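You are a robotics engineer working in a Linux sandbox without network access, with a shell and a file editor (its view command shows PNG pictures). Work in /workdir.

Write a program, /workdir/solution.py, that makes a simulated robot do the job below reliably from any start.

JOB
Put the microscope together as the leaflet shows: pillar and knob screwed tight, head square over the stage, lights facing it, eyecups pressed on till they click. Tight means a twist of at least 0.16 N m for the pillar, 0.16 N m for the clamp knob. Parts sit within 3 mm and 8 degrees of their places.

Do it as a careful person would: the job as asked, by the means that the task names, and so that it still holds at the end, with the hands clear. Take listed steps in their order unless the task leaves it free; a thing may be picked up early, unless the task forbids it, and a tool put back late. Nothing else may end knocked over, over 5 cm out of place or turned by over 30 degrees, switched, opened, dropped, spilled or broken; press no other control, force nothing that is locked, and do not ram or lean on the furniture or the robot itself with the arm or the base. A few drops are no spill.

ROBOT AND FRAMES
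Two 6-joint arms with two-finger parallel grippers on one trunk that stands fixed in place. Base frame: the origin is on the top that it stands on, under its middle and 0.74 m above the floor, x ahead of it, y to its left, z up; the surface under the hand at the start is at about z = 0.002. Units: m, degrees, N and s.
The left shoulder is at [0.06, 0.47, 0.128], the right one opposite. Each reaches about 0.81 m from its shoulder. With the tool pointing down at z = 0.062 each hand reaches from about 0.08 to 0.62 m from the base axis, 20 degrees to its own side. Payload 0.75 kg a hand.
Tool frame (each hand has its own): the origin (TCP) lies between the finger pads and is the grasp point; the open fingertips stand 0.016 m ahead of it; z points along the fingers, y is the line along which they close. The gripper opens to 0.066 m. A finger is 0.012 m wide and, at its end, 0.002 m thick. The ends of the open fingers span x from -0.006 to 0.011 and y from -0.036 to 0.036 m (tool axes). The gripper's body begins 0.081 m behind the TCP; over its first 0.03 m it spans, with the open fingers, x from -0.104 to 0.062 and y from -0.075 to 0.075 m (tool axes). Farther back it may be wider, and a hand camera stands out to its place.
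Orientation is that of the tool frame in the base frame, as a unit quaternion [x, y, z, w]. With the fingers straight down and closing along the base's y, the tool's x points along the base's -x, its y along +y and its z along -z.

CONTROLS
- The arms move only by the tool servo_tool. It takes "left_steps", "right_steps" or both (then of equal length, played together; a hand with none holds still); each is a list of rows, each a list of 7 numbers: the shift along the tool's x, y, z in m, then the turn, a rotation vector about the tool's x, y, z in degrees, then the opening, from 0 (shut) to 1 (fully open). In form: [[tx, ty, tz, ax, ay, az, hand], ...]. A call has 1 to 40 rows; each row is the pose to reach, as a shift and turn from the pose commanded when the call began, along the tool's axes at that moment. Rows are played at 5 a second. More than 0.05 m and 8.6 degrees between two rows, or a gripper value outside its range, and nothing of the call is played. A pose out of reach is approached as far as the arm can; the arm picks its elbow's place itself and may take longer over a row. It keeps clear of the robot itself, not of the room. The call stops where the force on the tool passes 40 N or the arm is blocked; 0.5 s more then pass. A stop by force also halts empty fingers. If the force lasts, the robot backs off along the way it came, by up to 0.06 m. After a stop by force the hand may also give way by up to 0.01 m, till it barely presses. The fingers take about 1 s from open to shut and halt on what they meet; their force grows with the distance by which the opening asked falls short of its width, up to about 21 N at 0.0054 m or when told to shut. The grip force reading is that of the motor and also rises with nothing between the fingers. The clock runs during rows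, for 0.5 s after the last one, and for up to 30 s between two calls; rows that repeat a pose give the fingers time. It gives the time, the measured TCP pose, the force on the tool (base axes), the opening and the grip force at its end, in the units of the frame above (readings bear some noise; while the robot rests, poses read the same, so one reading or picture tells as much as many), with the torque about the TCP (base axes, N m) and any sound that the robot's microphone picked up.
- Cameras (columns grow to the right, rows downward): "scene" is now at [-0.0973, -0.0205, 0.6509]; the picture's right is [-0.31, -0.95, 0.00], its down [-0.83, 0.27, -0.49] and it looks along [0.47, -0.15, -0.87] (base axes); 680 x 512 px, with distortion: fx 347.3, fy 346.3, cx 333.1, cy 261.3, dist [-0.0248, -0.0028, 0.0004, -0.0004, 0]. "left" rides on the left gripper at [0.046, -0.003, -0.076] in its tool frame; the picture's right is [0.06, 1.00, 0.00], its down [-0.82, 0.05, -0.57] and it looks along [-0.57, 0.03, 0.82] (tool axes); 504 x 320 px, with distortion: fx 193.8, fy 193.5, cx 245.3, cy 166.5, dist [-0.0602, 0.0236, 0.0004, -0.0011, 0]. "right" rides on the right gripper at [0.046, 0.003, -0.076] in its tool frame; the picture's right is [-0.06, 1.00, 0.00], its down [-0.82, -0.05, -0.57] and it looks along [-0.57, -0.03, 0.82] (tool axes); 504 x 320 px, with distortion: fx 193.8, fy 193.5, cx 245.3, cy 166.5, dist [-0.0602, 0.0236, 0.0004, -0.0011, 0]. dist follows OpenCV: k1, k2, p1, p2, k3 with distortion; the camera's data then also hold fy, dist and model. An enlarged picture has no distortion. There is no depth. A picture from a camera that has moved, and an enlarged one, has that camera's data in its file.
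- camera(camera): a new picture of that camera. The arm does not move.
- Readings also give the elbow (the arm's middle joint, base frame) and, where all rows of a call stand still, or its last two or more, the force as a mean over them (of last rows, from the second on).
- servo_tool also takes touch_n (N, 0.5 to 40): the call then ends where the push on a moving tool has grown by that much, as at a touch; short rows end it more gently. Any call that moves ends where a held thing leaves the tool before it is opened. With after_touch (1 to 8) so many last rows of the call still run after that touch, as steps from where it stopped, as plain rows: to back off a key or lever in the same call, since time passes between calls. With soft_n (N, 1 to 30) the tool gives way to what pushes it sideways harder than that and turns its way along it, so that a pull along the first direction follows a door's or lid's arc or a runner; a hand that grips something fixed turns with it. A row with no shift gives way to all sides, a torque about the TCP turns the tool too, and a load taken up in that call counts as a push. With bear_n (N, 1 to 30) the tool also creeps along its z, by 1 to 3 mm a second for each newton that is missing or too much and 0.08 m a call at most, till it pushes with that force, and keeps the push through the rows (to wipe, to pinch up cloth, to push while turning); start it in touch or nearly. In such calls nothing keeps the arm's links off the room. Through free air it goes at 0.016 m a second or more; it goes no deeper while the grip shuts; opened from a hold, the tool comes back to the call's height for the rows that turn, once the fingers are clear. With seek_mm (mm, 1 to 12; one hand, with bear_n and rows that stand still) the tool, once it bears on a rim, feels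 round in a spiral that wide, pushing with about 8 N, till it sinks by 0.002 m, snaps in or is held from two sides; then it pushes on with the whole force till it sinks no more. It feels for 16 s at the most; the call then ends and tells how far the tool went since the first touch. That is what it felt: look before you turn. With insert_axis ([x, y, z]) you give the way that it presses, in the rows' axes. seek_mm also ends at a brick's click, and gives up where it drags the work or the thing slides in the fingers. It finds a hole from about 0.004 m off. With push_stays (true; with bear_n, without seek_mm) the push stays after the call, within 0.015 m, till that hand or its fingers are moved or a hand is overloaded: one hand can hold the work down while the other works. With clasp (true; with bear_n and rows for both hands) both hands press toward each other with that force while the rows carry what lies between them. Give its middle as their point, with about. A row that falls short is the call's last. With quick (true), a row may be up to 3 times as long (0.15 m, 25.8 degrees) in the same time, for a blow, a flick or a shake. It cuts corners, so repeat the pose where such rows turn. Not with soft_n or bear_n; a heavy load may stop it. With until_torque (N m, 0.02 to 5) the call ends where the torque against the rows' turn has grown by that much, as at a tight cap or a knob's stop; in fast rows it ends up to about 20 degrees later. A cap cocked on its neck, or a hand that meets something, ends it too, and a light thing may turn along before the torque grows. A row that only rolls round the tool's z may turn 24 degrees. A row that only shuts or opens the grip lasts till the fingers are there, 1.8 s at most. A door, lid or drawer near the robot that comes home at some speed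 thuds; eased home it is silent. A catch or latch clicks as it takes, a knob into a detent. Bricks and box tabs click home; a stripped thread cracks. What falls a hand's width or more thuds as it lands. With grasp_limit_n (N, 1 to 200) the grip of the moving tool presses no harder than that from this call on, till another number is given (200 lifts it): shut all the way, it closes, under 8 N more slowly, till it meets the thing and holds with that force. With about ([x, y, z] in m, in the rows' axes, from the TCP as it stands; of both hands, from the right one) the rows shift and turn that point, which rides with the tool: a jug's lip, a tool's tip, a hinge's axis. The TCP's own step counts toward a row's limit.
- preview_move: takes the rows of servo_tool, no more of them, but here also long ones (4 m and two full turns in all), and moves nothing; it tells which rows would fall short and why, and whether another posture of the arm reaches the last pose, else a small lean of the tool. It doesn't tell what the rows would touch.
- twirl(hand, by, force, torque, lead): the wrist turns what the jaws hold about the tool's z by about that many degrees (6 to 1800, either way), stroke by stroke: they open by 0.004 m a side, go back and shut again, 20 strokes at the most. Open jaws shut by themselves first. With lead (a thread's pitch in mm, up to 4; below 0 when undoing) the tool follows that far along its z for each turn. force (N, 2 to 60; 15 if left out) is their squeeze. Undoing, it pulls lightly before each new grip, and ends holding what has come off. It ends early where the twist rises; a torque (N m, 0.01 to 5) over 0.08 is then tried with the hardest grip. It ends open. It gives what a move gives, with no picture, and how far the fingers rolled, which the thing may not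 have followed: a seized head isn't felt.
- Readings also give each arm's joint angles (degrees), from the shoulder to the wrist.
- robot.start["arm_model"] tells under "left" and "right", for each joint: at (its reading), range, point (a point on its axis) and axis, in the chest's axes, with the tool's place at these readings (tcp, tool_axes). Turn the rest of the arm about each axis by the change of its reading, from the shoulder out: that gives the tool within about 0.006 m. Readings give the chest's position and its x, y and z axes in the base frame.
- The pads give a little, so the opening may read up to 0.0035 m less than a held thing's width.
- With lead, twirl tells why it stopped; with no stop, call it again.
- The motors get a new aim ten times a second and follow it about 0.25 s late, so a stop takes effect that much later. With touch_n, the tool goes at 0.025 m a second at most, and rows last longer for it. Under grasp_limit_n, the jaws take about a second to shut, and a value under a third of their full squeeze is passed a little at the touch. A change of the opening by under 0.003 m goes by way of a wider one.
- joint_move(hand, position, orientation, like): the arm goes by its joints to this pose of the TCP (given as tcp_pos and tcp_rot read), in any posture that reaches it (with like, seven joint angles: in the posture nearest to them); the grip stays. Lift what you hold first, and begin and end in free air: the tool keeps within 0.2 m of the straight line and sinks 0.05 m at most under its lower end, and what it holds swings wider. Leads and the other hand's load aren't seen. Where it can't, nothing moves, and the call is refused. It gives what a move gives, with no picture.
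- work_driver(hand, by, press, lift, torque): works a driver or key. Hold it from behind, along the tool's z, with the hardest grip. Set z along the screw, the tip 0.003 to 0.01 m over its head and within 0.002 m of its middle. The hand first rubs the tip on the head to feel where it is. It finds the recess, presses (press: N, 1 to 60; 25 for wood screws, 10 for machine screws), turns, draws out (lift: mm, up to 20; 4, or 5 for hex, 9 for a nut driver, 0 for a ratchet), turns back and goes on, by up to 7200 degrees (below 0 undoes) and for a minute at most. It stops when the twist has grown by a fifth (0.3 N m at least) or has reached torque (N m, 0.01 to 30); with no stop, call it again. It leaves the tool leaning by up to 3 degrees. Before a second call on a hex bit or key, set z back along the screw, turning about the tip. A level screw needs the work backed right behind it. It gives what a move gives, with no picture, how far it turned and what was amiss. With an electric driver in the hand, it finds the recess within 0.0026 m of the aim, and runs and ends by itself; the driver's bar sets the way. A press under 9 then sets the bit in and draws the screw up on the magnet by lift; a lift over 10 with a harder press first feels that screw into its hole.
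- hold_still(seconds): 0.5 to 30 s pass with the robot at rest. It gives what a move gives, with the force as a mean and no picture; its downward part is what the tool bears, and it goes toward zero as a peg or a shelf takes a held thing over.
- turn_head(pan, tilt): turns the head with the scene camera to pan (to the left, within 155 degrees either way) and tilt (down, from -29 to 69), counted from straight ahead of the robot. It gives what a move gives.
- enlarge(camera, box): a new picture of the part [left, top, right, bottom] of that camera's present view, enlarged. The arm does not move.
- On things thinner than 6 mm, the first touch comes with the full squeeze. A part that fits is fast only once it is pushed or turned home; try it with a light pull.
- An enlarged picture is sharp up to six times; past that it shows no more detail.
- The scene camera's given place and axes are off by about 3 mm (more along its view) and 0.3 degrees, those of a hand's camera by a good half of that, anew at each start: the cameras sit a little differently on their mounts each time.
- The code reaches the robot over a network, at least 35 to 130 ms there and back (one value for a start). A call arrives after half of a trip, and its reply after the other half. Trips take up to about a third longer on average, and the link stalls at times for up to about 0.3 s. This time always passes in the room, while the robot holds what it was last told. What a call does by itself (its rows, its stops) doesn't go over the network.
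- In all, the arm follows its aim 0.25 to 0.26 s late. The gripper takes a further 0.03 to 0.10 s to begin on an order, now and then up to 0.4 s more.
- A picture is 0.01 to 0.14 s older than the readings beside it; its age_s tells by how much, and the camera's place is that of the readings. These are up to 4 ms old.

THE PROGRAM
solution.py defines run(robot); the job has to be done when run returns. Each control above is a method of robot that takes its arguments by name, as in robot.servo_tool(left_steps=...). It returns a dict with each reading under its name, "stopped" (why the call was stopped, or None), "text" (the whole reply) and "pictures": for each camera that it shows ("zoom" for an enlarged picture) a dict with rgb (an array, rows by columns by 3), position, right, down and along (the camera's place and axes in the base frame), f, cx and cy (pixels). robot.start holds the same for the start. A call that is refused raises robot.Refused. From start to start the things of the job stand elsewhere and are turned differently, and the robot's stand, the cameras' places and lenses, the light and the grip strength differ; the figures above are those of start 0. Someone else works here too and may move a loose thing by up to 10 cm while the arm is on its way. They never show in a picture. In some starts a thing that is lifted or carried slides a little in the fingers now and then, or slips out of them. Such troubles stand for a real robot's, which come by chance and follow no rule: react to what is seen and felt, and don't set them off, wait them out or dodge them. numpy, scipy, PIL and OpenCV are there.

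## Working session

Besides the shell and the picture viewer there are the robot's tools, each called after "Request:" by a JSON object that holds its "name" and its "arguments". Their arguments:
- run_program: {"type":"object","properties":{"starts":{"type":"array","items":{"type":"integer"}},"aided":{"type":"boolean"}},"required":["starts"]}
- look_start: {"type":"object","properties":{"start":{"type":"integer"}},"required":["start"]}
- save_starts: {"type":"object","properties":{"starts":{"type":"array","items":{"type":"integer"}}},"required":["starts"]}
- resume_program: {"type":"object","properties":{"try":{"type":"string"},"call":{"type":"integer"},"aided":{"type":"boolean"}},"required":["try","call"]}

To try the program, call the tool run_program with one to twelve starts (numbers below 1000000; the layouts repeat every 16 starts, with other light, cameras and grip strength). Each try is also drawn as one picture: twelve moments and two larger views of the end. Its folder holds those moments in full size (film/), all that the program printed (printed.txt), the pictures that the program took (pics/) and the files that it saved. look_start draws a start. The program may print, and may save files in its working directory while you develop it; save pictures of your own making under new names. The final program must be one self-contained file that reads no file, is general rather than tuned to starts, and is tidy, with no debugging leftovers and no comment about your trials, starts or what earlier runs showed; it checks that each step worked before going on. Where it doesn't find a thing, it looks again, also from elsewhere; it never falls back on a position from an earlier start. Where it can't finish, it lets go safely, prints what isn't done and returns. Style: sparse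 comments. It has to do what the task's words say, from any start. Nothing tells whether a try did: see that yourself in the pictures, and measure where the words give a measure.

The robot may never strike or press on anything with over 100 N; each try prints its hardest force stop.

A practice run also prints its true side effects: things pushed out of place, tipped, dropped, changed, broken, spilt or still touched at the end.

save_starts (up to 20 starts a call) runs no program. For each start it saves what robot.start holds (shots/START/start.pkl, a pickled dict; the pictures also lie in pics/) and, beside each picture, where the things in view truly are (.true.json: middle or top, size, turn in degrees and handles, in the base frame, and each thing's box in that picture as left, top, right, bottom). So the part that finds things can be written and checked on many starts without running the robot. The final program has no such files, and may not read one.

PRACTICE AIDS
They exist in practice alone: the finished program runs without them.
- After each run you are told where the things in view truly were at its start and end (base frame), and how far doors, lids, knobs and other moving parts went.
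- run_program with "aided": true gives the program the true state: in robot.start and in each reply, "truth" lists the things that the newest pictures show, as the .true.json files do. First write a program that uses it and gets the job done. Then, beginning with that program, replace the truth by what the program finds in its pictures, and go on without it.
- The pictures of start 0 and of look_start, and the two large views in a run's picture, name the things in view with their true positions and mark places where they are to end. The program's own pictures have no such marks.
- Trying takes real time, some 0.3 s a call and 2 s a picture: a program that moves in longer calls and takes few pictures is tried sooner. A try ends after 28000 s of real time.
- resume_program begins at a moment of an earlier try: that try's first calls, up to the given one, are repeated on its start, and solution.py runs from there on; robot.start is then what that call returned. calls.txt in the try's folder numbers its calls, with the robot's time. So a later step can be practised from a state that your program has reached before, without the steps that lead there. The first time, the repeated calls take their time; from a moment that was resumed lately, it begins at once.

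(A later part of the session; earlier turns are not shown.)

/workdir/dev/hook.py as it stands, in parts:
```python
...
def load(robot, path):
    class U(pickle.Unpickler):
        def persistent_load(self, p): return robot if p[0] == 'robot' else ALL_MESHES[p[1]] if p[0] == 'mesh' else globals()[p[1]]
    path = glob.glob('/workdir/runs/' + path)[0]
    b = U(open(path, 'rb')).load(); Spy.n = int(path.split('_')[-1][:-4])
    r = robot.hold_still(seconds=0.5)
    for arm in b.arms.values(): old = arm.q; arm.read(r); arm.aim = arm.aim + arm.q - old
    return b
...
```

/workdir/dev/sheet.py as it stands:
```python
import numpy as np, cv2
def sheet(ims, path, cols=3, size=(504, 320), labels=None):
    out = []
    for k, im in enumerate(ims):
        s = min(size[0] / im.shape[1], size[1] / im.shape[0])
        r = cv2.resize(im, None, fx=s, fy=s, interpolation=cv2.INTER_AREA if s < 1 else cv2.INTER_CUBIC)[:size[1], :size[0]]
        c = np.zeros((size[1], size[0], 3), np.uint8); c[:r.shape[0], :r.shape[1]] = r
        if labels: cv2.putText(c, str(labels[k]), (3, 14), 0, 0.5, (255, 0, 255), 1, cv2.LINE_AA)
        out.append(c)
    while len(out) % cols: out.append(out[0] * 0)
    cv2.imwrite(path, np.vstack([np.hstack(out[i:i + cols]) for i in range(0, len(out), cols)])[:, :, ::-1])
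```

```bash
cd /workdir; cat dev/lib.py; python -c "
import pickle
s=pickle.load(open('shots/2/start.pkl','rb'))
print({k:v for k,v in s.items() if k not in('pictures','text','arm_model')})
print({k:v for k,v in s['pictures']['right'].items() if k!='rgb'})
"
```

```text
import sys, pickle, json, glob, os, time
sys.path.insert(0, '/workdir/dev')
from sheet import sheet
for f in sorted(glob.glob('/workdir/src/*.py')):
    exec(compile(open(f).read(),f,'exec'))
np.set_printoptions(precision=2, suppress=True, linewidth=170)
def draw(view, bodies, others=(), crop=None, k=2, gamma=0.7):
    im = (np.clip(view.rgb * 0.85, 0, 1) ** gamma * 255).astype(np.uint8)
    im = cv2.resize(im, None, fx=k, fy=k, interpolation=cv2.INTER_CUBIC)
    for b in bodies:
        o = Outline(view, b, list(bodies) + list(others), spacing=4, most=1500)
        o.search(3)
        for p, t, fa in zip(o.at, o.match(1.2)[1], o.faint):
            cv2.circle(im, tuple(np.round(((p + .5) * k - .5) * 16).astype(int)), 14, ((0, 255, 255) if fa else (0, 255, 0)) if t > .25 else ((255, 0, 255) if fa else (255, 0, 0)), -1, cv2.LINE_AA, 4)
    if crop is not None:
        p = view.project(apply(crop.T, crop.mesh.points)) * k
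        lo = np.maximum(p.min(0) - 15 * k, 0).astype(int); hi = np.maximum(p.max(0) + 15 * k, lo + 5).astype(int)
        c = im[lo[1]:hi[1], lo[0]:hi[0]]
        im = c if c.size else im
    return im
KIND={'microscope base':'base','gooseneck light':'light','stage plate':'plate','focus bracket':'bracket','microscope head':'head','eyepiece':'eyepiece','pillar':'pillar','clamp knob':'knob','eyecup':'eyecup'}
def scatter(x,y,k=None,size=300,title=''):
    im=np.full((size,size,3),255,np.uint8); x=np.array(x,float); y=np.array(y,float)
    u=10+(x-x.min())/(np.ptp(x)+1e-9)*(size-20); v=size-10-(y-y.min())/(np.ptp(y)+1e-9)*(size-40)
    C=[(200,0,0),(0,160,0),(0,0,220),(0,160,200),(160,0,160),(0,0,0)]
    for i in range(len(x)): cv2.circle(im,(int(u[i]),int(v[i])),2,C[int(k[i])%6 if k is not None else 0],-1)
    cv2.putText(im,f'{title} x[{x.min():.2f},{x.max():.2f}] y[{y.min():.2f},{y.max():.2f}]',(3,14),0,.42,(0,0,0),1); cv2.rectangle(im,(0,0),(size-1,size-1),(99,99,99))
    return im
{'stopped': None, 'time_s': 0.0, 'left_tcp_pos': [0.3959, 0.4712, 0.2721], 'left_tcp_rot': [0.0, 1.0, 0.0, -0.01], 'left_force': [-0.6, -0.3, 0.5], 'left_torque': [-0.01, 0.01, 0.02], 'left_grip_width': 0.0659, 'left_finger_force': 0.0, 'left_joint angles': [-0.2, -3.1, 0.0, 85.3, 0.0, 99.1, -0.3], 'left_elbow': [0.1017, 0.472, 0.4304], 'right_tcp_pos': [0.3472, -0.4304, 0.2799], 'right_tcp_rot': [-0.001, 1.0, -0.001, -0.009], 'right_force': [-0.1, 0.5, 1.3], 'right_torque': [-0.03, -0.06, -0.01], 'right_grip_width': 0.0657, 'right_finger_force': 0.0, 'right_joint angles': [7.8, -11.8, 0.0, 93.0, 0.1, 99.9, 7.7], 'right_elbow': [0.0585, -0.4724, 0.434], 'chest position': [0.0002, -0.0001, 0.128], 'chest axes': [[1.0, 0.0004, 0.0], [-0.0004, 1.0, 0.0], [0.0, 0.0, 1.0]], 'head pan, tilt': [-8.5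, 68.8]}
{'position': array([ 0.3028, -0.4277,  0.3574]), 'right': array([ 0.0586,  0.9983, -0.0024]), 'down': array([ 0.8277, -0.0473,  0.559 ]), 'along': array([ 0.558 , -0.0348, -0.8292]), 'f': 193.8, 'cx': 245.3, 'cy': 166.5, 'fy': 193.5, 'dist': array([-0.0602,  0.0236,  0.0004, -0.0011,  0.    ]), 'model': 'radial', 'age_s': 0.043}
```

```bash
cd /workdir; ls runs | tail -8; grep -h "step\|heard" runs/024_start2/log.txt | cut -c1-250 | head -120; grep -h heard runs/020_start2/log.txt | cut -c1-200; cat runs/024_start2/printed.txt | tail -20
```

```text
019_start2
019_start3
020_start12
020_start2
021_start2
022_start2
023_start2
024_start2
[489 641s] step 0 aim 20.3 q5 20.53 tq -0.09 z 186.2 [2.4 2.  6.1] {'base': (-89.0, -0.191), 'bracket': (-89.0, -0.192), 'pillar': (117.0, -0.19), 'knob': (-84.0, -0.19)}
[490 642s] step 0.5 aim 20.8 q5 20.53 tq 0.07 z 186.2 [2.5 2.  5.7] 
[491 642s] step 0.5 aim 21.3 q5 20.65 tq 0.12 z 186.2 [-0.4 -0.7  1.5] 
[492 643s] step 0.5 aim 21.8 q5 20.65 tq 0.33 z 186.2 [-0.1 -1.   2.2] 
[493 644s] step 0.5 aim 22.3 q5 21.64 tq 0.12 z 186.2 [0.  0.  1.8] 
[494 645s] step 0.5 aim 22.8 q5 22.13 tq 0.1 z 186.1 [-0.4 -1.3  1.9] 
[496 646s] step 0.5 aim 23.3 q5 22.64 tq 0.13 z 186.1 [-0.4 -1.3  1.3] {'base': (-89.0, -0.191), 'bracket': (-89.0, -0.192), 'pillar': (117.0, -0.19), 'knob': (-86.0, -0.19)}
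[497 646s] step 3 aim 26.3 q5 25.94 tq 0.12 z 186.2 [3.2 0.6 4.7] 
[498 647s] step 3 aim 29.3 q5 28.78 tq 0.11 z 186.1 [-0.1 -1.4  1.3] 
[499 648s] step 3 aim 32.3 q5 31.64 tq 0.13 z 186.1 [1.7 0.  4.1] 
[501 649s] step 3 aim 35.3 q5 34.69 tq 0.1 z 186.0 [ 2.4 -0.4  4.9] {'base': (-89.0, -0.191), 'bracket': (-89.0, -0.192), 'pillar': (117.0, -0.19), 'knob': (-98.0, -0.19)}
[502 650s] step -3 aim 32.3 q5 33.12 tq -0.4 z 186.0 [ 0.6 -0.1  2.5] 
[503 650s] step -3 aim 29.3 q5 30.47 tq -0.39 z 186.0 [0.9 0.5 3.3] 
[504 651s] step -3 aim 26.3 q5 27.56 tq -0.38 z 186.0 [1.1 0.8 3.5] 
[506 652s] step -3 aim 23.3 q5 24.46 tq -0.35 z 186.0 [0.7 1.7 2.9] {'base': (-89.0, -0.191), 'bracket': (-79.0, -0.201), 'pillar': (126.0, -0.19), 'knob': (-88.0, -0.19)}
[507 653s] step -3 aim 20.3 q5 21.32 tq -0.25 z 186.1 [0.8 1.6 3.4] 
[508 654s] step -3 aim 17.3 q5 18.06 tq -0.26 z 186.1 [2.4 3.6 5.5] 
[509 654s] step -3 aim 14.3 q5 14.99 tq -0.21 z 186.1 [0.4 0.1 1.9] 
[511 655s] step -3 aim 11.3 q5 11.75 tq -0.16 z 186.0 [2.6 2.4 3.5] {'base': (-89.0, -0.191), 'bracket': (-66.0, -0.213), 'pillar': (139.0, -0.19), 'knob': (-76.0, -0.19)}
[512 656s] step -3 aim 8.3 q5 8.55 tq -0.13 z 186.2 [0.  2.1 1.6] 
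[513 657s] step -3 aim 5.3 q5 5.74 tq -0.11 z 186.2 [0.1 1.8 1.7] 
[514 658s] step -3 aim 2.3 q5 2.85 tq -0.08 z 186.1 [0.  0.9 1.8] 
[516 659s] step -3 aim -0.7 q5 -0.21 tq -0.12 z 186.1 [0.7 0.8 2.2] {'base': (-89.0, -0.191), 'bracket': (-54.0, -0.223), 'pillar': (151.0, -0.19), 'knob': (-64.0, -0.19)}
[517 660s] step -3 aim -3.7 q5 -3.34 tq -0.09 z 186.2 [0.2 1.4 4.1] 
[518 660s] step -3 aim -6.7 q5 -6.42 tq -0.08 z 186.2 [1.5 2.4 5.7] 
[519 661s] step -3 aim -9.7 q5 -9.33 tq -0.09 z 186.1 [1.3 1.4 3.6] 
[521 662s] step -3 aim -12.7 q5 -12.2 tq -0.13 z 186.1 [-0.6  0.5  1. ] {'base': (-89.0, -0.191), 'bracket': (-42.0, -0.231), 'pillar': (163.0, -0.19), 'knob': (-52.0, -0.19)}
[522 663s] step -3 aim -15.7 q5 -15.44 tq -0.07 z 186.4 [-0.5 -0.6  2.7] 
[523 664s] step -3 aim -18.7 q5 -18.3 tq -0.07 z 186.4 [0.7 3.  3.7] 
[524 664s] step -3 aim -21.7 q5 -21.14 tq -0.12 z 186.4 [0.3 1.1 2.4] 
[526 665s] step -3 aim -24.7 q5 -24.28 tq -0.11 z 186.4 [0.  1.1 3.3] {'base': (-89.0, -0.191), 'bracket': (-30.0, -0.238), 'pillar': (175.0, -0.19), 'knob': (-40.0, -0.19)}
[528 666s] step 2 aim -22.7 q5 -23.32 tq 0.1 z 186.4 [-0.6 -2.   0.3] {'base': (-89.0, -0.191), 'bracket': (-31.0, -0.238), 'pillar': (174.0, -0.19), 'knob': (-41.0, -0.19)}
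[529 667s] step 2 aim -20.7 q5 -21.55 tq 0.1 z 186.5 [ 0.5 -0.7  0.6] 
[530 668s] step 2 aim -18.7 q5 -19.27 tq 0.1 z 186.5 [ 0.1  0.2 -0.7] 
[531 669s] step 2 aim -16.7 q5 -17.41 tq 0.1 z 186.5 [ 0.5 -0.2  0. ] 
[532 669s] step 2 aim -14.7 q5 -15.69 tq 0.06 z 186.4 [1.7 1.9 3.4] 
[534 670s] step 2 aim -12.7 q5 -13.65 tq 0.07 z 186.4 [2.3 2.3 2.7] {'base': (-89.0, -0.191), 'bracket': (-41.0, -0.232), 'pillar': (165.0, -0.19), 'knob': (-50.0, -0.19)}
[535 671s] step 2 aim -10.7 q5 -11.63 tq 0.1 z 186.4 [ 0.1 -0.3  3.1] 
[536 672s] step 2 aim -8.7 q5 -9.51 tq 0.11 z 186.4 [ 0.2 -0.3  1.2] 
[537 673s] step 2 aim -6.7 q5 -7.64 tq 0.13 z 186.4 [-0.5 -0.4  2.1] 
[538 674s] step 2 aim -4.7 q5 -5.57 tq 0.11 z 186.4 [ 0.7 -0.9  1.6] 
[540 674s] step 2 aim -2.7 q5 -3.59 tq 0.12 z 186.4 [2.6 1.1 3.6] {'base': (-89.0, -0.191), 'bracket': (-51.0, -0.225), 'pillar': (155.0, -0.19), 'knob': (-60.0, -0.19)}
[541 675s] step 2 aim -0.7 q5 -1.64 tq 0.09 z 186.3 [ 0.  -1.2  0. ] 
[542 676s] step 2 aim 1.3 q5 0.65 tq 0.09 z 186.4 [0.5 0.3 0.4] 
[543 677s] step 2 aim 3.3 q5 2.86 tq 0.09 z 186.3 [ 0.8 -0.5  1.6] 
[544 678s] step 2 aim 5.3 q5 4.55 tq 0.1 z 186.3 [ 1.2 -0.1 -0.2] 
[546 678s] step 2 aim 7.3 q5 6.72 tq 0.1 z 186.2 [ 0.7 -1.   0.8] {'base': (-89.0, -0.191), 'bracket': (-61.0, -0.217), 'pillar': (144.0, -0.19), 'knob': (-71.0, -0.19)}
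[547 679s] step 2 aim 9.3 q5 8.57 tq 0.12 z 186.3 [ 0.9 -0.9 -0.3] 
[548 680s] step 2 aim 11.3 q5 10.36 tq 0.15 z 186.3 [ 1.2 -0.3  2.8] 
[549 681s] step 2 aim 13.3 q5 12.1 tq 0.14 z 186.3 [ 0.  -0.8  2.8] 
[550 682s] step 2 aim 15.3 q5 14.43 tq 0.21 z 186.2 [ 0.7 -1.2  0.2] 
[552 682s] step 2 aim 17.3 q5 16.65 tq 0.25 z 186.2 [2.1 1.2 4.6] {'base': (-89.0, -0.191), 'bracket': (-71.0, -0.208), 'pillar': (134.0, -0.19), 'knob': (-81.0, -0.19)}
[553 683s] step 2 aim 19.3 q5 18.16 tq 0.26 z 186.2 [-1.3 -2.4  0.1] 
[554 684s] step 2 aim 21.3 q5 20.16 tq 0.31 z 186.2 [ 1.6 -0.9  3.2] 
[555 685s] step 2 aim 23.3 q5 21.89 tq 0.3 z 186.2 [ 0.3 -1.6  0.4] 
[556 686s] step 2 aim 25.3 q5 24.2 tq 0.34 z 186.2 [ 1.8 -1.8  1.4] 
[558 686s] step 2 aim 27.3 q5 26.25 tq 0.33 z 186.2 [ 0.8 -1.1  0. ] {'base': (-89.0, -0.191), 'bracket': (-81.0, -0.199), 'pillar': (125.0, -0.19), 'knob': (-90.0, -0.19)}
[559 687s] step 2 aim 29.3 q5 27.99 tq 0.36 z 186.2 [ 0.9 -0.6  0.6] 
[560 688s] step 2 aim 31.3 q5 30.51 tq 0.36 z 186.1 [ 2.  -0.9  2.6] 
[561 689s] step 2 aim 33.3 q5 32.14 tq 0.43 z 186.1 [ 0.7 -0.6  0.6] 
[562 690s] step 2 aim 35.3 q5 33.85 tq 0.34 z 186.2 [ 2.4 -0.5  0.5] 
[564 690s] step 2 aim 37.3 q5 35.69 tq 0.61 z 186.1 [3.9 0.  3.1] {'base': (-89.0, -0.191), 'bracket': (-89.0, -0.191), 'pillar': (117.0, -0.19), 'knob': (-98.0, -0.19)}
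[566 691s] step 0 aim 37.3 q5 35.8 tq 0.56 z 186.1 [3.8 2.2 3.5] {'base': (-89.0, -0.191), 'bracket': (-89.0, -0.191), 'pillar': (117.0, -0.19), 'knob': (-98.0, -0.19)}
[716 901s]     > servo_tool {'bear_n': 5} F [-1.9, -0.14, 7.23] Tq [-0.13, -0.02, -0.08] w 0.0341 | heard: snap
```

```bash
cd /workdir; for r in 021 022 023; do echo == $r; grep -h "step\|heard\|roll\|screw" runs/${r}_start2/log.txt | cut -c1-210 | head -70; done
```

```text
== 021
[477 626s] REFUSED servo_tool row 1 steps farther than a row can; nothing moved
    reply = self.read(self.robot.servo_tool(**{self.side + '_steps': [[float(v) for v in row] for row in rows]}, **options))
Refused: row 1 steps farther than a row can; nothing moved
== 022
[488 640s] step 1.5 aim 21.8 q5 20.54 tq 0.37 F [ 0.9 -0.1  4.9] w 0.0324 {'base': (-89.0, -0.191), 'bracket': (-89.0, -0.192), 'pillar': (117.0, -0.19), 'knob': (-85.0, -0.19)}
[490 641s] step 1.5 aim 23.3 q5 22.48 tq 0.1 F [1.4 1.3 7.4] w 0.0324 {'base': (-89.0, -0.191), 'bracket': (-89.0, -0.192), 'pillar': (117.0, -0.19), 'knob': (-87.0, -0.19)}
[492 642s] step 1.5 aim 24.8 q5 23.88 tq 0.13 F [0.3 0.6 5.5] w 0.0324 {'base': (-89.0, -0.191), 'bracket': (-89.0, -0.192), 'pillar': (117.0, -0.19), 'knob': (-88.0, -0.19)}
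[494 643s] step 1.5 aim 26.3 q5 25.78 tq 0.08 F [-0.7 -0.6  4.8] w 0.0324 {'base': (-89.0, -0.191), 'bracket': (-89.0, -0.192), 'pillar': (117.0, -0.19), 'knob': (-90.0, -0.19)}
[496 644s] step 1.5 aim 27.8 q5 27.1 tq 0.11 F [0.9 0.7 8.8] w 0.0324 {'base': (-89.0, -0.191), 'bracket': (-89.0, -0.192), 'pillar': (117.0, -0.19), 'knob': (-91.0, -0.19)}
[498 644s] step 1.5 aim 29.3 q5 28.68 tq 0.11 F [-1.5 -0.7  4.5] w 0.0324 {'base': (-89.0, -0.191), 'bracket': (-89.0, -0.192), 'pillar': (117.0, -0.19), 'knob': (-93.0, -0.19)}
[500 645s] step 1.5 aim 30.8 q5 29.9 tq 0.1 F [-2.  -1.8  2.9] w 0.0324 {'base': (-89.0, -0.191), 'bracket': (-89.0, -0.192), 'pillar': (117.0, -0.19), 'knob': (-94.0, -0.19)}
[502 646s] step 1.5 aim 32.3 q5 31.52 tq 0.12 F [-1.5 -1.7  3.8] w 0.0324 {'base': (-89.0, -0.191), 'bracket': (-89.0, -0.192), 'pillar': (117.0, -0.19), 'knob': (-96.0, -0.19)}
[504 647s] step 1.5 aim 33.8 q5 33.21 tq 0.11 F [ 0.8 -1.2  4.7] w 0.0324 {'base': (-89.0, -0.191), 'bracket': (-89.0, -0.192), 'pillar': (117.0, -0.19), 'knob': (-98.0, -0.19)}
[506 648s] step 1.5 aim 35.3 q5 34.96 tq 0.1 F [-1.4 -1.7  4.9] w 0.0324 {'base': (-89.0, -0.191), 'bracket': (-89.0, -0.192), 'pillar': (117.0, -0.19), 'knob': (-99.0, -0.19)}
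[508 649s] step 1.5 aim 36.8 q5 36.08 tq 0.14 F [1.1 0.9 7.6] w 0.0324 {'base': (-89.0, -0.191), 'bracket': (-89.0, -0.191), 'pillar': (117.0, -0.19), 'knob': (-100.0, -0.19)}
[510 650s] step 1.5 aim 38.3 q5 37.72 tq 0.11 F [-0.9 -1.8  5.2] w 0.0324 {'base': (-89.0, -0.191), 'bracket': (-89.0, -0.191), 'pillar': (117.0, -0.19), 'knob': (-102.0, -0.19)}
[512 651s] step 1.5 aim 39.8 q5 38.86 tq 0.1 F [-1.3 -1.7  2.6] w 0.0324 {'base': (-89.0, -0.191), 'bracket': (-89.0, -0.191), 'pillar': (117.0, -0.19), 'knob': (-103.0, -0.19)}
[514 652s] step 1.5 aim 41.3 q5 40.62 tq 0.07 F [-1.2 -0.1  2. ] w 0.0324 {'base': (-89.0, -0.191), 'bracket': (-89.0, -0.191), 'pillar': (117.0, -0.19), 'knob': (-105.0, -0.19)}
[516 652s] step 1.5 aim 42.8 q5 42.34 tq 0.09 F [-0.3 -1.7  2.1] w 0.0324 {'base': (-89.0, -0.191), 'bracket': (-89.0, -0.191), 'pillar': (117.0, -0.19), 'knob': (-107.0, -0.19)}
[518 653s] step 1.5 aim 44.3 q5 43.66 tq 0.07 F [0.9 1.4 3.8] w 0.0324 {'base': (-89.0, -0.191), 'bracket': (-89.0, -0.191), 'pillar': (117.0, -0.19), 'knob': (-108.0, -0.19)}
[520 654s] step 1.5 aim 45.8 q5 45.02 tq 0.11 F [1.8 0.8 6.6] w 0.0324 {'base': (-89.0, -0.191), 'bracket': (-89.0, -0.191), 'pillar': (117.0, -0.19), 'knob': (-109.0, -0.19)}
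[522 655s] step 1.5 aim 47.3 q5 46.86 tq 0.12 F [ 0.5 -0.2  3.8] w 0.0324 {'base': (-89.0, -0.191), 'bracket': (-89.0, -0.191), 'pillar': (117.0, -0.19), 'knob': (-111.0, -0.19)}
[524 656s] step 1.5 aim 48.8 q5 48.0 tq 0.1 F [3.  0.4 7.9] w 0.0324 {'base': (-89.0, -0.191), 'bracket': (-89.0, -0.191), 'pillar': (117.0, -0.19), 'knob': (-112.0, -0.19)}
[526 657s] step 1.5 aim 50.3 q5 49.74 tq 0.11 F [-0.1 -2.6  1.6] w 0.0324 {'base': (-89.0, -0.191), 'bracket': (-89.0, -0.191), 'pillar': (117.0, -0.19), 'knob': (-114.0, -0.19)}
[528 658s] step 1.5 aim 51.8 q5 51.14 tq 0.11 F [-0.2 -0.3  2.9] w 0.0324 {'base': (-89.0, -0.191), 'bracket': (-89.0, -0.191), 'pillar': (117.0, -0.19), 'knob': (-116.0, -0.19)}
[530 659s] step 1.5 aim 53.3 q5 52.05 tq 0.38 F [ 0.8 -2.   3.2] w 0.0324 {'base': (-89.0, -0.191), 'bracket': (-89.0, -0.191), 'pillar': (117.0, -0.19), 'knob': (-116.0, -0.19)}
[532 660s] step 1.5 aim 54.8 q5 53.05 tq 0.69 F [-0.7 -1.6  3. ] w 0.0324 {'base': (-89.0, -0.191), 'bracket': (-89.0, -0.191), 'pillar': (117.0, -0.19), 'knob': (-116.0, -0.19)}
[534 661s] step 0 aim 54.8 q5 53.17 tq 0.63 F [ 0.9 -1.   1.3] w 0.0324 {'base': (-89.0, -0.191), 'bracket': (-89.0, -0.191), 'pillar': (117.0, -0.19), 'knob': (-116.0, -0.19)}
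[536 662s] step 0 aim 54.8 q5 53.18 tq 0.58 F [-0.8 -1.9  2.5] w 0.0324 {'base': (-89.0, -0.191), 'bracket': (-89.0, -0.191), 'pillar': (117.0, -0.19), 'knob': (-116.0, -0.19)}
[538 662s] step -1.5 aim 53.3 q5 53.06 tq 0.05 F [ 0.4 -0.3  3.3] w 0.0324 {'base': (-89.0, -0.191), 'bracket': (-89.0, -0.191), 'pillar': (117.0, -0.19), 'knob': (-116.0, -0.19)}
[540 663s] step -1.5 aim 51.8 q5 52.32 tq -0.38 F [-1.7  0.3  0.9] w 0.0324 {'base': (-89.0, -0.191), 'bracket': (-88.0, -0.192), 'pillar': (118.0, -0.19), 'knob': (-116.0, -0.19)}
[542 664s] step -1.5 aim 50.3 q5 51.22 tq -0.39 F [0.5 2.1 3.9] w 0.0324 {'base': (-89.0, -0.191), 'bracket': (-87.0, -0.193), 'pillar': (118.0, -0.19), 'knob': (-115.0, -0.19)}
[544 665s] step -1.5 aim 48.8 q5 49.84 tq -0.41 F [-0.7  0.7  4.6] w 0.0324 {'base': (-89.0, -0.191), 'bracket': (-86.0, -0.194), 'pillar': (120.0, -0.19), 'knob': (-113.0, -0.19)}
[546 666s] step -1.5 aim 47.3 q5 48.1 tq -0.42 F [-0.6  0.8  4.3] w 0.0324 {'base': (-89.0, -0.191), 'bracket': (-84.0, -0.196), 'pillar': (121.0, -0.19), 'knob': (-112.0, -0.19)}
[548 667s] step -1.5 aim 45.8 q5 46.79 tq -0.35 F [-2.1  0.1  3.7] w 0.0324 {'base': (-89.0, -0.191), 'bracket': (-83.0, -0.197), 'pillar': (123.0, -0.19), 'knob': (-110.0, -0.19)}
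[550 668s] step -1.5 aim 44.3 q5 44.93 tq -0.34 F [-0.3  1.3  4.2] w 0.0324 {'base': (-89.0, -0.191), 'bracket': (-81.0, -0.199), 'pillar': (124.0, -0.19), 'knob': (-108.0, -0.19)}
[552 669s] step -1.5 aim 42.8 q5 43.57 tq -0.32 F [-1.5 -0.5  0.8] w 0.0324 {'base': (-89.0, -0.191), 'bracket': (-80.0, -0.2), 'pillar': (126.0, -0.19), 'knob': (-107.0, -0.19)}
[554 670s] step -1.5 aim 41.3 q5 42.15 tq -0.35 F [-0.4  2.1  2.6] w 0.0324 {'base': (-89.0, -0.191), 'bracket': (-78.0, -0.202), 'pillar': (127.0, -0.19), 'knob': (-105.0, -0.19)}
[556 670s] step -1.5 aim 39.8 q5 40.48 tq -0.3 F [-1.3  1.9  2.4] w 0.0324 {'base': (-89.0, -0.191), 'bracket': (-77.0, -0.203), 'pillar': (129.0, -0.19), 'knob': (-104.0, -0.19)}
[558 672s] step -1.5 aim 38.3 q5 39.07 tq -0.29 F [-2.3 -0.4  2.4] w 0.0324 {'base': (-89.0, -0.191), 'bracket': (-75.0, -0.204), 'pillar': (130.0, -0.19), 'knob': (-102.0, -0.19)}
[560 672s] step -1.5 aim 36.8 q5 37.42 tq -0.24 F [0.2 1.1 2.8] w 0.0324 {'base': (-89.0, -0.191), 'bracket': (-74.0, -0.206), 'pillar': (132.0, -0.19), 'knob': (-101.0, -0.19)}
[562 673s] step -1.5 aim 35.3 q5 35.61 tq -0.24 F [-1.2  2.6  4. ] w 0.0324 {'base': (-89.0, -0.191), 'bracket': (-72.0, -0.207), 'pillar': (134.0, -0.19), 'knob': (-99.0, -0.19)}
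[564 674s] step -1.5 aim 33.8 q5 34.04 tq -0.23 F [-0.4  2.6  4.7] w 0.0324 {'base': (-89.0, -0.191), 'bracket': (-71.0, -0.209), 'pillar': (135.0, -0.19), 'knob': (-98.0, -0.19)}
[566 675s] step -1.5 aim 32.3 q5 33.01 tq -0.25 F [-1.2 -0.5  4.1] w 0.0324 {'base': (-89.0, -0.191), 'bracket': (-69.0, -0.21), 'pillar': (136.0, -0.19), 'knob': (-96.0, -0.19)}
[568 676s] step -1.5 aim 30.8 q5 31.25 tq -0.19 F [-1.3 -0.3  3.7] w 0.0324 {'base': (-89.0, -0.191), 'bracket': (-68.0, -0.211), 'pillar': (138.0, -0.19), 'knob': (-95.0, -0.19)}
[570 677s] step 1.5 aim 32.3 q5 31.7 tq 0.24 F [2.2 2.  8.4] w 0.0324 {'base': (-89.0, -0.191), 'bracket': (-68.0, -0.211), 'pillar': (138.0, -0.19), 'knob': (-95.0, -0.19)}
[572 678s] step 1.5 aim 33.8 q5 32.73 tq 0.24 F [1.6 1.1 7.4] w 0.0324 {'base': (-89.0, -0.191), 'bracket': (-69.0, -0.21), 'pillar': (137.0, -0.19), 'knob': (-96.0, -0.19)}
[574 679s] step 1.5 aim 35.3 q5 34.25 tq 0.22 F [0.9 1.9 5.8] w 0.0324 {'base': (-89.0, -0.191), 'bracket': (-71.0, -0.209), 'pillar': (135.0, -0.19), 'knob': (-98.0, -0.19)}
[576 680s] step 1.5 aim 36.8 q5 35.57 tq 0.26 F [1.1 1.1 4.9] w 0.0324 {'base': (-89.0, -0.191), 'bracket': (-72.0, -0.207), 'pillar': (134.0, -0.19), 'knob': (-99.0, -0.19)}
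[578 680s] step 1.5 aim 38.3 q5 37.03 tq 0.31 F [2.3 0.3 6.9] w 0.0324 {'base': (-89.0, -0.191), 'bracket': (-73.0, -0.206), 'pillar': (132.0, -0.19), 'knob': (-101.0, -0.19)}
[580 681s] step 1.5 aim 39.8 q5 38.69 tq 0.29 F [0.7 1.  5. ] w 0.0324 {'base': (-89.0, -0.191), 'bracket': (-75.0, -0.205), 'pillar': (131.0, -0.19), 'knob': (-102.0, -0.19)}
[582 682s] step 1.5 aim 41.3 q5 40.16 tq 0.32 F [-0.9 -1.4  1.4] w 0.0324 {'base': (-89.0, -0.191), 'bracket': (-77.0, -0.203), 'pillar': (129.0, -0.19), 'knob': (-104.0, -0.19)}
[584 683s] step 1.5 aim 42.8 q5 41.34 tq 0.32 F [0.8 1.  5.1] w 0.0324 {'base': (-89.0, -0.191), 'bracket': (-78.0, -0.202), 'pillar': (128.0, -0.19), 'knob': (-105.0, -0.19)}
[586 684s] step 1.5 aim 44.3 q5 43.15 tq 0.27 F [ 1.1 -1.3  5.4] w 0.0324 {'base': (-89.0, -0.191), 'bracket': (-79.0, -0.201), 'pillar': (127.0, -0.19), 'knob': (-106.0, -0.19)}
[588 685s] step 1.5 aim 45.8 q5 44.84 tq 0.34 F [-1.  -1.5  2.4] w 0.0324 {'base': (-89.0, -0.191), 'bracket': (-81.0, -0.199), 'pillar': (125.0, -0.19), 'knob': (-108.0, -0.19)}
[590 686s] step 1.5 aim 47.3 q5 45.86 tq 0.37 F [-0.4 -2.   4. ] w 0.0324 {'base': (-89.0, -0.191), 'bracket': (-82.0, -0.198), 'pillar': (123.0, -0.19), 'knob': (-109.0, -0.19)}
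[592 687s] step 1.5 aim 48.8 q5 47.6 tq 0.28 F [ 0.9 -1.   4.3] w 0.0324 {'base': (-89.0, -0.191), 'bracket': (-84.0, -0.196), 'pillar': (122.0, -0.19), 'knob': (-111.0, -0.19)}
[594 688s] step 1.5 aim 50.3 q5 49.14 tq 0.36 F [-0.9 -2.4  0.4] w 0.0324 {'base': (-89.0, -0.191), 'bracket': (-85.0, -0.195), 'pillar': (121.0, -0.19), 'knob': (-112.0, -0.19)}
[596 689s] step 1.5 aim 51.8 q5 50.58 tq 0.35 F [ 0.6 -1.3  5.4] w 0.0324 {'base': (-89.0, -0.191), 'bracket': (-87.0, -0.194), 'pillar': (119.0, -0.19), 'knob': (-114.0, -0.19)}
[598 690s] step 1.5 aim 53.3 q5 52.32 tq 0.38 F [ 1.  -1.   2.6] w 0.0324 {'base': (-89.0, -0.191), 'bracket': (-88.0, -0.192), 'pillar': (118.0, -0.19), 'knob': (-115.0, -0.19)}
[600 691s] step 1.5 aim 54.8 q5 53.28 tq 0.57 F [ 3.2 -0.3  5.6] w 0.0324 {'base': (-89.0, -0.191), 'bracket': (-89.0, -0.191), 'pillar': (117.0, -0.19), 'knob': (-116.0, -0.19)}
== 023
[489 640s] step 0 aim 20.9 q5 20.75 tq 0.01 z 185.9 [1.7 0.5 4.6] {'base': (-89.0, -0.191), 'bracket': (-89.0, -0.192), 'pillar': (117.0, -0.19), 'knob': (-84.0, -0.19)}
[490 641s] step -0.7 aim 20.2 q5 20.64 tq -0.1 z 185.9 [2.  2.2 4.6] 
[491 642s] step -0.7 aim 19.5 q5 20.12 tq -0.39 z 185.9 [-0.3 -0.3  3.1] 
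[492 643s] step -0.7 aim 18.8 q5 19.6 tq -0.43 z 185.9 [-1.6 -0.9  3.1] 
[493 644s] step -0.7 aim 18.1 q5 19.08 tq -0.36 z 185.9 [-1.3 -0.4  3. ] 
[495 645s] step -0.7 aim 17.4 q5 18.03 tq -0.41 z 185.9 [-1.7 -0.7  2.6] {'base': (-89.0, -0.191), 'bracket': (-86.0, -0.194), 'pillar': (119.0, -0.19), 'knob': (-82.0, -0.19)}
[496 646s] step -3 aim 14.4 q5 15.42 tq -0.36 z 185.9 [1.9 1.2 5.6] 
[497 646s] step -3 aim 11.4 q5 11.97 tq -0.33 z 185.9 [1.8 1.3 5.6] 
[498 647s] step -3 aim 8.4 q5 9.29 tq -0.3 z 185.9 [0.7 1.9 4.3] 
[500 648s] step -3 aim 5.4 q5 6.29 tq -0.3 z 185.9 [0.4 1.5 3. ] {'base': (-89.0, -0.191), 'bracket': (-75.0, -0.205), 'pillar': (131.0, -0.19), 'knob': (-70.0, -0.19)}
[501 649s] step -20 aim -14.6 q5 -13.91 tq -0.13 z 186.0 [0.1 0.  6.2] 
[502 650s] step -20 aim -34.6 q5 -33.71 tq -0.05 z 186.0 [-0.1  2.2  5.4] 
[504 650s] step -20 aim -54.6 q5 -53.85 tq -0.07 z 186.2 [-1.   0.4  3.9] {'base': (-89.0, -0.191), 'bracket': (-14.0, -0.244), 'pillar': (-169.0, -0.19), 'knob': (-10.0, -0.19)}
[505 651s] step 20 aim -34.6 q5 -35.35 tq 0.07 z 186.2 [ 0.9 -0.2  1.5] 
[506 652s] step 20 aim -14.6 q5 -15.36 tq 0.09 z 186.2 [1.3 0.1 1.6] 
[508 653s] step 3 aim -11.6 q5 -12.38 tq 0.07 z 186.0 [3.1 2.  4.1] {'base': (-89.0, -0.191), 'bracket': (-56.0, -0.221), 'pillar': (149.0, -0.19), 'knob': (-52.0, -0.19)}
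[509 654s] step 3 aim -8.6 q5 -9.55 tq 0.11 z 185.9 [2.6 1.7 5.7] 
[510 655s] step 3 aim -5.6 q5 -6.37 tq 0.16 z 185.9 [2.9 0.9 3.7] 
[511 655s] step 3 aim -2.6 q5 -3.43 tq 0.16 z 186.0 [3.2 1.  4.6] 
[512 656s] step 3 aim 0.4 q5 -0.41 tq 0.18 z 185.9 [ 1.5 -1.1  0.9] 
[513 657s] step 3 aim 3.4 q5 2.45 tq 0.23 z 185.9 [3.  2.1 4.3] 
[514 658s] step 3 aim 6.4 q5 5.48 tq 0.28 z 186.0 [ 0.5 -1.6  0.4] 
[515 659s] step 3 aim 9.4 q5 8.45 tq 0.29 z 185.9 [ 1.3 -0.6  0.8] 
[517 660s] step 3 aim 12.4 q5 11.33 tq 0.34 z 185.9 [ 1.  -1.6 -0.2] {'base': (-89.0, -0.191), 'bracket': (-80.0, -0.2), 'pillar': (126.0, -0.19), 'knob': (-75.0, -0.19)}
[519 660s] step 0.5 aim 12.9 q5 11.68 tq 0.36 z 185.9 [ 1.7 -1.2  2.6] {'base': (-89.0, -0.191), 'bracket': (-80.0, -0.2), 'pillar': (126.0, -0.19), 'knob': (-76.0, -0.19)}
[520 661s] step 0.5 aim 13.4 q5 12.39 tq 0.37 z 185.9 [3.6 1.  4.1] 
[521 662s] step 0.5 aim 13.9 q5 12.99 tq 0.34 z 185.9 [ 1.  -1.   2.2] 
[523 663s] step 0.5 aim 14.4 q5 13.14 tq 0.36 z 185.9 [ 0.7 -1.2  2.5] {'base': (-89.0, -0.191), 'bracket': (-81.0, -0.199), 'pillar': (124.0, -0.19), 'knob': (-77.0, -0.19)}
[524 664s] step 0.5 aim 14.9 q5 13.66 tq 0.36 z 185.9 [ 1.1 -1.1  2.3] 
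[525 665s] step 0.5 aim 15.4 q5 14.26 tq 0.41 z 185.9 [ 0.5 -1.3  2.7] 
[527 666s] step 0.5 aim 15.9 q5 14.89 tq 0.41 z 185.9 [ 1.7 -1.2  4. ] {'base': (-89.0, -0.191), 'bracket': (-83.0, -0.197), 'pillar': (122.0, -0.19), 'knob': (-79.0, -0.19)}
[528 666s] step 0.5 aim 16.4 q5 15.0 tq 0.38 z 185.9 [ 1.2 -0.3  2.5] 
[529 667s] step 0.5 aim 16.9 q5 15.6 tq 0.38 z 185.9 [ 1.1 -1.   2.6] 
[531 668s] step 0.5 aim 17.4 q5 16.18 tq 0.42 z 185.8 [ 1.3 -1.5  2.9] {'base': (-89.0, -0.191), 'bracket': (-84.0, -0.196), 'pillar': (121.0, -0.19), 'knob': (-80.0, -0.19)}
[532 669s] step 0.5 aim 17.9 q5 16.78 tq 0.39 z 185.8 [ 0.4 -1.5  2.5] 
[533 670s] step 0.5 aim 18.4 q5 17.38 tq 0.42 z 185.8 [3.5 0.3 3.5] 
[535 670s] step 0.5 aim 18.9 q5 17.89 tq 0.4 z 185.8 [ 1.2 -0.8  3. ] {'base': (-89.0, -0.191), 'bracket': (-86.0, -0.194), 'pillar': (119.0, -0.19), 'knob': (-82.0, -0.19)}
[536 671s] step 0.5 aim 19.4 q5 17.9 tq 0.34 z 185.8 [ 1.3 -0.7  2.3] 
[537 672s] step 0.5 aim 19.9 q5 18.63 tq 0.37 z 185.8 [ 2.2 -0.4  4.5] 
[539 673s] step 0.5 aim 20.4 q5 19.1 tq 0.4 z 185.8 [ 2.1 -0.3  5.2] {'base': (-89.0, -0.191), 'bracket': (-87.0, -0.193), 'pillar': (118.0, -0.19), 'knob': (-83.0, -0.19)}
[540 674s] step 0.5 aim 20.9 q5 19.68 tq 0.41 z 185.8 [ 1.3 -0.8  4.7] 
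[541 675s] step 0.5 aim 21.4 q5 20.25 tq 0.37 z 185.8 [ 1.1 -1.5  3. ] 
[543 675s] step 0.5 aim 21.9 q5 20.88 tq 0.4 z 185.8 [ 1.2 -1.6  2.2] {'base': (-89.0, -0.191), 'bracket': (-89.0, -0.192), 'pillar': (117.0, -0.19), 'knob': (-85.0, -0.19)}
[544 676s] step 0.5 aim 22.4 q5 20.99 tq 0.38 z 185.8 [ 0.4 -0.7  2.5] 
[545 677s] step 0.5 aim 22.9 q5 21.71 tq 0.38 z 185.8 [ 1.8 -0.9  4. ] 
[547 678s] step 0.5 aim 23.4 q5 22.28 tq 0.4 z 185.8 [ 1.7 -0.4  1.7] {'base': (-89.0, -0.191), 'bracket': (-89.0, -0.192), 'pillar': (117.0, -0.19), 'knob': (-86.0, -0.19)}
[548 679s] step 0.5 aim 23.9 q5 23.37 tq 0.09 z 185.8 [ 0.8 -1.8  2.4] 
[549 680s] step 0.5 aim 24.4 q5 23.38 tq 0.09 z 185.8 [ 0.7 -0.6  2.5] 
[551 680s] step 0.5 aim 24.9 q5 24.34 tq 0.12 z 185.8 [ 1.6 -0.1  3.1] {'base': (-89.0, -0.191), 'bracket': (-89.0, -0.192), 'pillar': (117.0, -0.19), 'knob': (-88.0, -0.19)}
[552 681s] step 0.5 aim 25.4 q5 24.45 tq 0.14 z 185.8 [-0.7 -0.8  1.4] 
[553 682s] step 0.5 aim 25.9 q5 25.4 tq 0.1 z 185.8 [ 0.9 -0.5  3.4] 
[555 683s] step 0.5 aim 26.4 q5 25.62 tq 0.11 z 185.8 [ 1.2 -1.7  1.8] {'base': (-89.0, -0.191), 'bracket': (-89.0, -0.192), 'pillar': (117.0, -0.19), 'knob': (-89.0, -0.19)}
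[556 684s] step 0.5 aim 26.9 q5 26.43 tq 0.1 z 185.8 [-0.5 -1.6  1.8] 
[557 684s] step 0.5 aim 27.4 q5 26.54 tq 0.11 z 185.8 [ 0.7 -0.4  2.5] 
[559 685s] step 0.5 aim 27.9 q5 27.46 tq 0.12 z 185.8 [ 1.6 -0.9  2.3] {'base': (-89.0, -0.191), 'bracket': (-89.0, -0.192), 'pillar': (117.0, -0.19), 'knob': (-91.0, -0.19)}
[560 686s] step 0.5 aim 28.4 q5 27.79 tq 0.11 z 185.8 [ 0.3 -0.3  2.8] 
[561 687s] step 0.5 aim 28.9 q5 28.41 tq 0.14 z 185.8 [ 1.9 -0.1  1.2] 
[563 688s] step 0.5 aim 29.4 q5 28.98 tq 0.1 z 185.8 [-0.4 -1.6  1.5] {'base': (-89.0, -0.191), 'bracket': (-89.0, -0.192), 'pillar': (117.0, -0.19), 'knob': (-93.0, -0.19)}
[564 689s] step 0.5 aim 29.9 q5 29.21 tq 0.11 z 185.8 [ 0.1 -2.3  1.1] 
[565 689s] step 0.5 aim 30.4 q5 29.98 tq 0.12 z 185.8 [1.2 0.  3. ] 
[567 690s] step 0.5 aim 30.9 q5 29.99 tq 0.11 z 185.8 [1.1 0.1 3.1] {'base': (-89.0, -0.191), 'bracket': (-89.0, -0.192), 'pillar': (117.0, -0.19), 'knob': (-94.0, -0.19)}
[568 691s] step 0.5 aim 31.4 q5 30.88 tq 0.09 z 185.8 [2.3 1.2 5.8] 
[569 692s] step 0.5 aim 31.9 q5 31.28 tq 0.1 z 185.8 [2.  1.4 4.8] 
[571 693s] step 0.5 aim 32.4 q5 31.5 tq 0.11 z 185.8 [3.6 0.4 5.1] {'base': (-89.0, -0.191), 'bracket': (-89.0, -0.191), 'pillar': (117.0, -0.19), 'knob': (-95.0, -0.19)}
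[573 694s] step 0 aim 32.4 q5 31.78 tq 0.21 z 185.7 [4.9 0.9 7.2] {'base': (-89.0, -0.191), 'bracket': (-89.0, -0.191), 'pillar': (117.0, -0.19), 'knob': (-96.0, -0.19)}
```

```bash
cd /workdir; awk -F'[][ ]' '$2>=290 && $2<=475' runs/020_start2/log.txt | grep "roll\|until\|STEP\|screw\|catches\|fasten\|lower" | cut -c1-200
```

```text
[293 348s] ==== STEP pillar
[319 382s]   before lower: in hand [-0.1 -0.4 85.7] [-0.1  0.1]
[325 391s] lower 4.9 
[326 400s]     > servo_tool {'until_torque': 0.1} F [-0.7, 1.3, -1.5] Tq [0.15, -0.26, 0.12] w 0.0291 | 
[326 400s] roll False q5 159 T [ 316.4 -187.9  112.4] tq 0.12 F [-0.7  1.3 -1.5] w 29.1 
[328 402s] catches True 
[330 407s] roll False q5 -159 T [ 317.6 -190.6  113.3] tq -0.06 F [-0.7 -0.6 -1.3] w 41.2 
[334 414s]     > servo_tool {'until_torque': 0.1} F [-0.1, -1.6, 0.7] Tq [0.05, 0.0, 0.11] w 0.0295 | 
[334 414s] roll False q5 159 T [ 316.6 -189.1  108.6] tq 0.11 F [-0.1 -1.6  0.7] w 29.5 
[336 419s] roll False q5 -159 T [ 314.7 -187.8  108. ] tq -0.04 F [1.4 0.7 1. ] w 41.6 
[339 427s]     > servo_tool {'until_torque': 0.1} F [1.7, 0.4, -0.7] Tq [0.1, -0.02, 0.09] w 0.0291 | 
[339 427s] roll False q5 159 T [ 316.6 -188.7  111.3] tq 0.09 F [ 1.7  0.4 -0.7] w 29.1 
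[341 431s] roll False q5 -159 T [ 315.9 -188.   111.9] tq -0.03 F [ 1.3  0.5 -1.4] w 41.4 
[344 437s]     > servo_tool {'until_torque': 0.1} F [0.2, -0.9, -0.7] Tq [0.05, 0.0, -0.2] w 0.0294 | stopped in row 7 (right hand): the torque grew by the amount asked; the commanded pose is now the 
[344 437s] roll True q5 -25 T [ 316.7 -188.8  108.2] tq -0.2 F [ 0.2 -0.9 -0.7] w 29.4 
[346 440s] roll False q5 -160 T [ 316.8 -188.6  108.3] tq -0.08 F [1.6 1.4 0.3] w 41.5 
[348 446s]     > servo_tool {'until_torque': 0.25} F [-1.0, -1.3, 0.5] Tq [0.06, -0.09, -0.33] w 0.0288 | stopped in row 10 (right hand): the torque grew by the amount asked; the commanded pose is now
[348 446s] roll True q5 -144 T [ 316.9 -188.4  108.2] tq -0.33 F [-1.  -1.3  0.5] w 28.8 
[349 447s] screw True 
[356 452s] fasten ('pillar', array([-0. , -0.1, -0.5]), array([0.2, 0. ])) 
[356 452s] ==== STEP bracket
[379 478s]   before lower: in hand [69.1  0.4 44.6] [7.5 0.4]
[388 492s] lower 0.9 
[395 496s] fasten ('bracket', array([ 1.2, -0. , -0.3]), array([0.6, 0.6])) 
[395 496s] ==== STEP knob
[419 524s]   before lower: in hand [-1.9 -0.3 22.4] [0.7 0.3]
[423 531s] lower 7.6 
[424 538s]     > servo_tool {'until_torque': 0.1} F [-0.3, 0.8, 2.4] Tq [-0.08, 0.22, 0.1] w 0.0323 | 
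[424 538s] roll False q5 159 T [ 316.5 -188.2  191.3] tq 0.1 F [-0.3  0.8  2.4] w 32.3 
[426 540s] catches True 
[428 546s] roll False q5 -159 T [ 317.6 -190.7  192.2] tq -0.04 F [-4.4 -3.4 -2. ] w 44.2 
[432 553s]     > servo_tool {'until_torque': 0.1} F [4.3, 3.2, 0.3] Tq [-0.03, -0.01, 0.13] w 0.033 | 
[432 553s] roll False q5 160 T [ 316.4 -189.7  191.7] tq 0.13 F [4.3 3.2 0.3] w 33.0 
[434 558s] roll False q5 -159 T [ 315.  -190.   191.7] tq -0.08 F [ 2.   2.  -0.6] w 43.8 
[437 565s]     > servo_tool {'until_torque': 0.1} F [-0.6, -1.5, -0.8] Tq [-0.11, 0.11, 0.11] w 0.0327 | 
[437 565s] roll False q5 159 T [ 316.8 -188.2  190. ] tq 0.11 F [-0.6 -1.5 -0.8] w 32.7 
[439 569s] roll False q5 -158 T [ 318.  -187.7  191.1] tq -0.05 F [0.9 0.6 0.9] w 43.9 
[442 577s]     > servo_tool {'until_torque': 0.1} F [2.5, 2.8, 0.4] Tq [-0.03, 0.07, 0.1] w 0.0329 | 
[442 577s] roll False q5 159 T [ 316.7 -190.1  190.3] tq 0.1 F [2.5 2.8 0.4] w 32.9 
[444 582s] roll False q5 -159 T [ 315.8 -191.6  190.7] tq -0.06 F [1.3 1.3 0.6] w 43.8 
[447 589s]     > servo_tool {'until_torque': 0.1} F [0.8, -2.6, 0.4] Tq [-0.05, 0.18, 0.1] w 0.0327 | 
[447 589s] roll False q5 159 T [ 316.9 -189.   188.7] tq 0.1 F [ 0.8 -2.6  0.4] w 32.7 
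[449 594s] roll False q5 -158 T [ 318.  -187.7  189.9] tq -0.07 F [-2.2 -3.8 -1.4] w 44.0 
[454 602s]     > servo_tool {'until_torque': 0.1} F [0.8, -0.6, -0.3] Tq [-0.06, 0.08, 0.08] w 0.0327 | 
[454 602s] roll False q5 159 T [ 317.  -189.1  188.8] tq 0.08 F [ 0.8 -0.6 -0.3] w 32.7 
[456 606s] roll False q5 -158 T [ 317.5 -186.4  191.7] tq -0.08 F [ 1.8  1.3 -0.3] w 44.0 
[461 615s]     > servo_tool {'until_torque': 0.1} F [-1.0, 0.7, 1.9] Tq [0.0, -0.07, -0.19] w 0.0332 | stopped in row 14 (right hand): the torque grew by the amount asked; the commanded pose is now th
[461 615s] roll True q5 102 T [ 316.6 -189.2  187. ] tq -0.19 F [-1.   0.7  1.9] w 33.2 
[463 619s] roll False q5 -160 T [ 317.6 -189.6  187.1] tq -0.06 F [0.1 1.5 2. ] w 43.9 
[465 624s]     > servo_tool {'until_torque': 0.25} F [1.3, 1.1, -0.7] Tq [-0.05, 0.02, 0.06] w 0.0322 | stopped in row 8 (right hand): the torque grew by the amount asked; the commanded pose is now th
[465 624s] roll True q5 -148 T [ 317.7 -189.6  187. ] tq 0.06 F [ 1.3  1.1 -0.7] w 32.2 
[466 625s] screw True 
[473 629s] fasten ('knob', array([-0. , -0.1,  0.8]), array([1., 0.])) 
[473 629s] ==== STEP head
```

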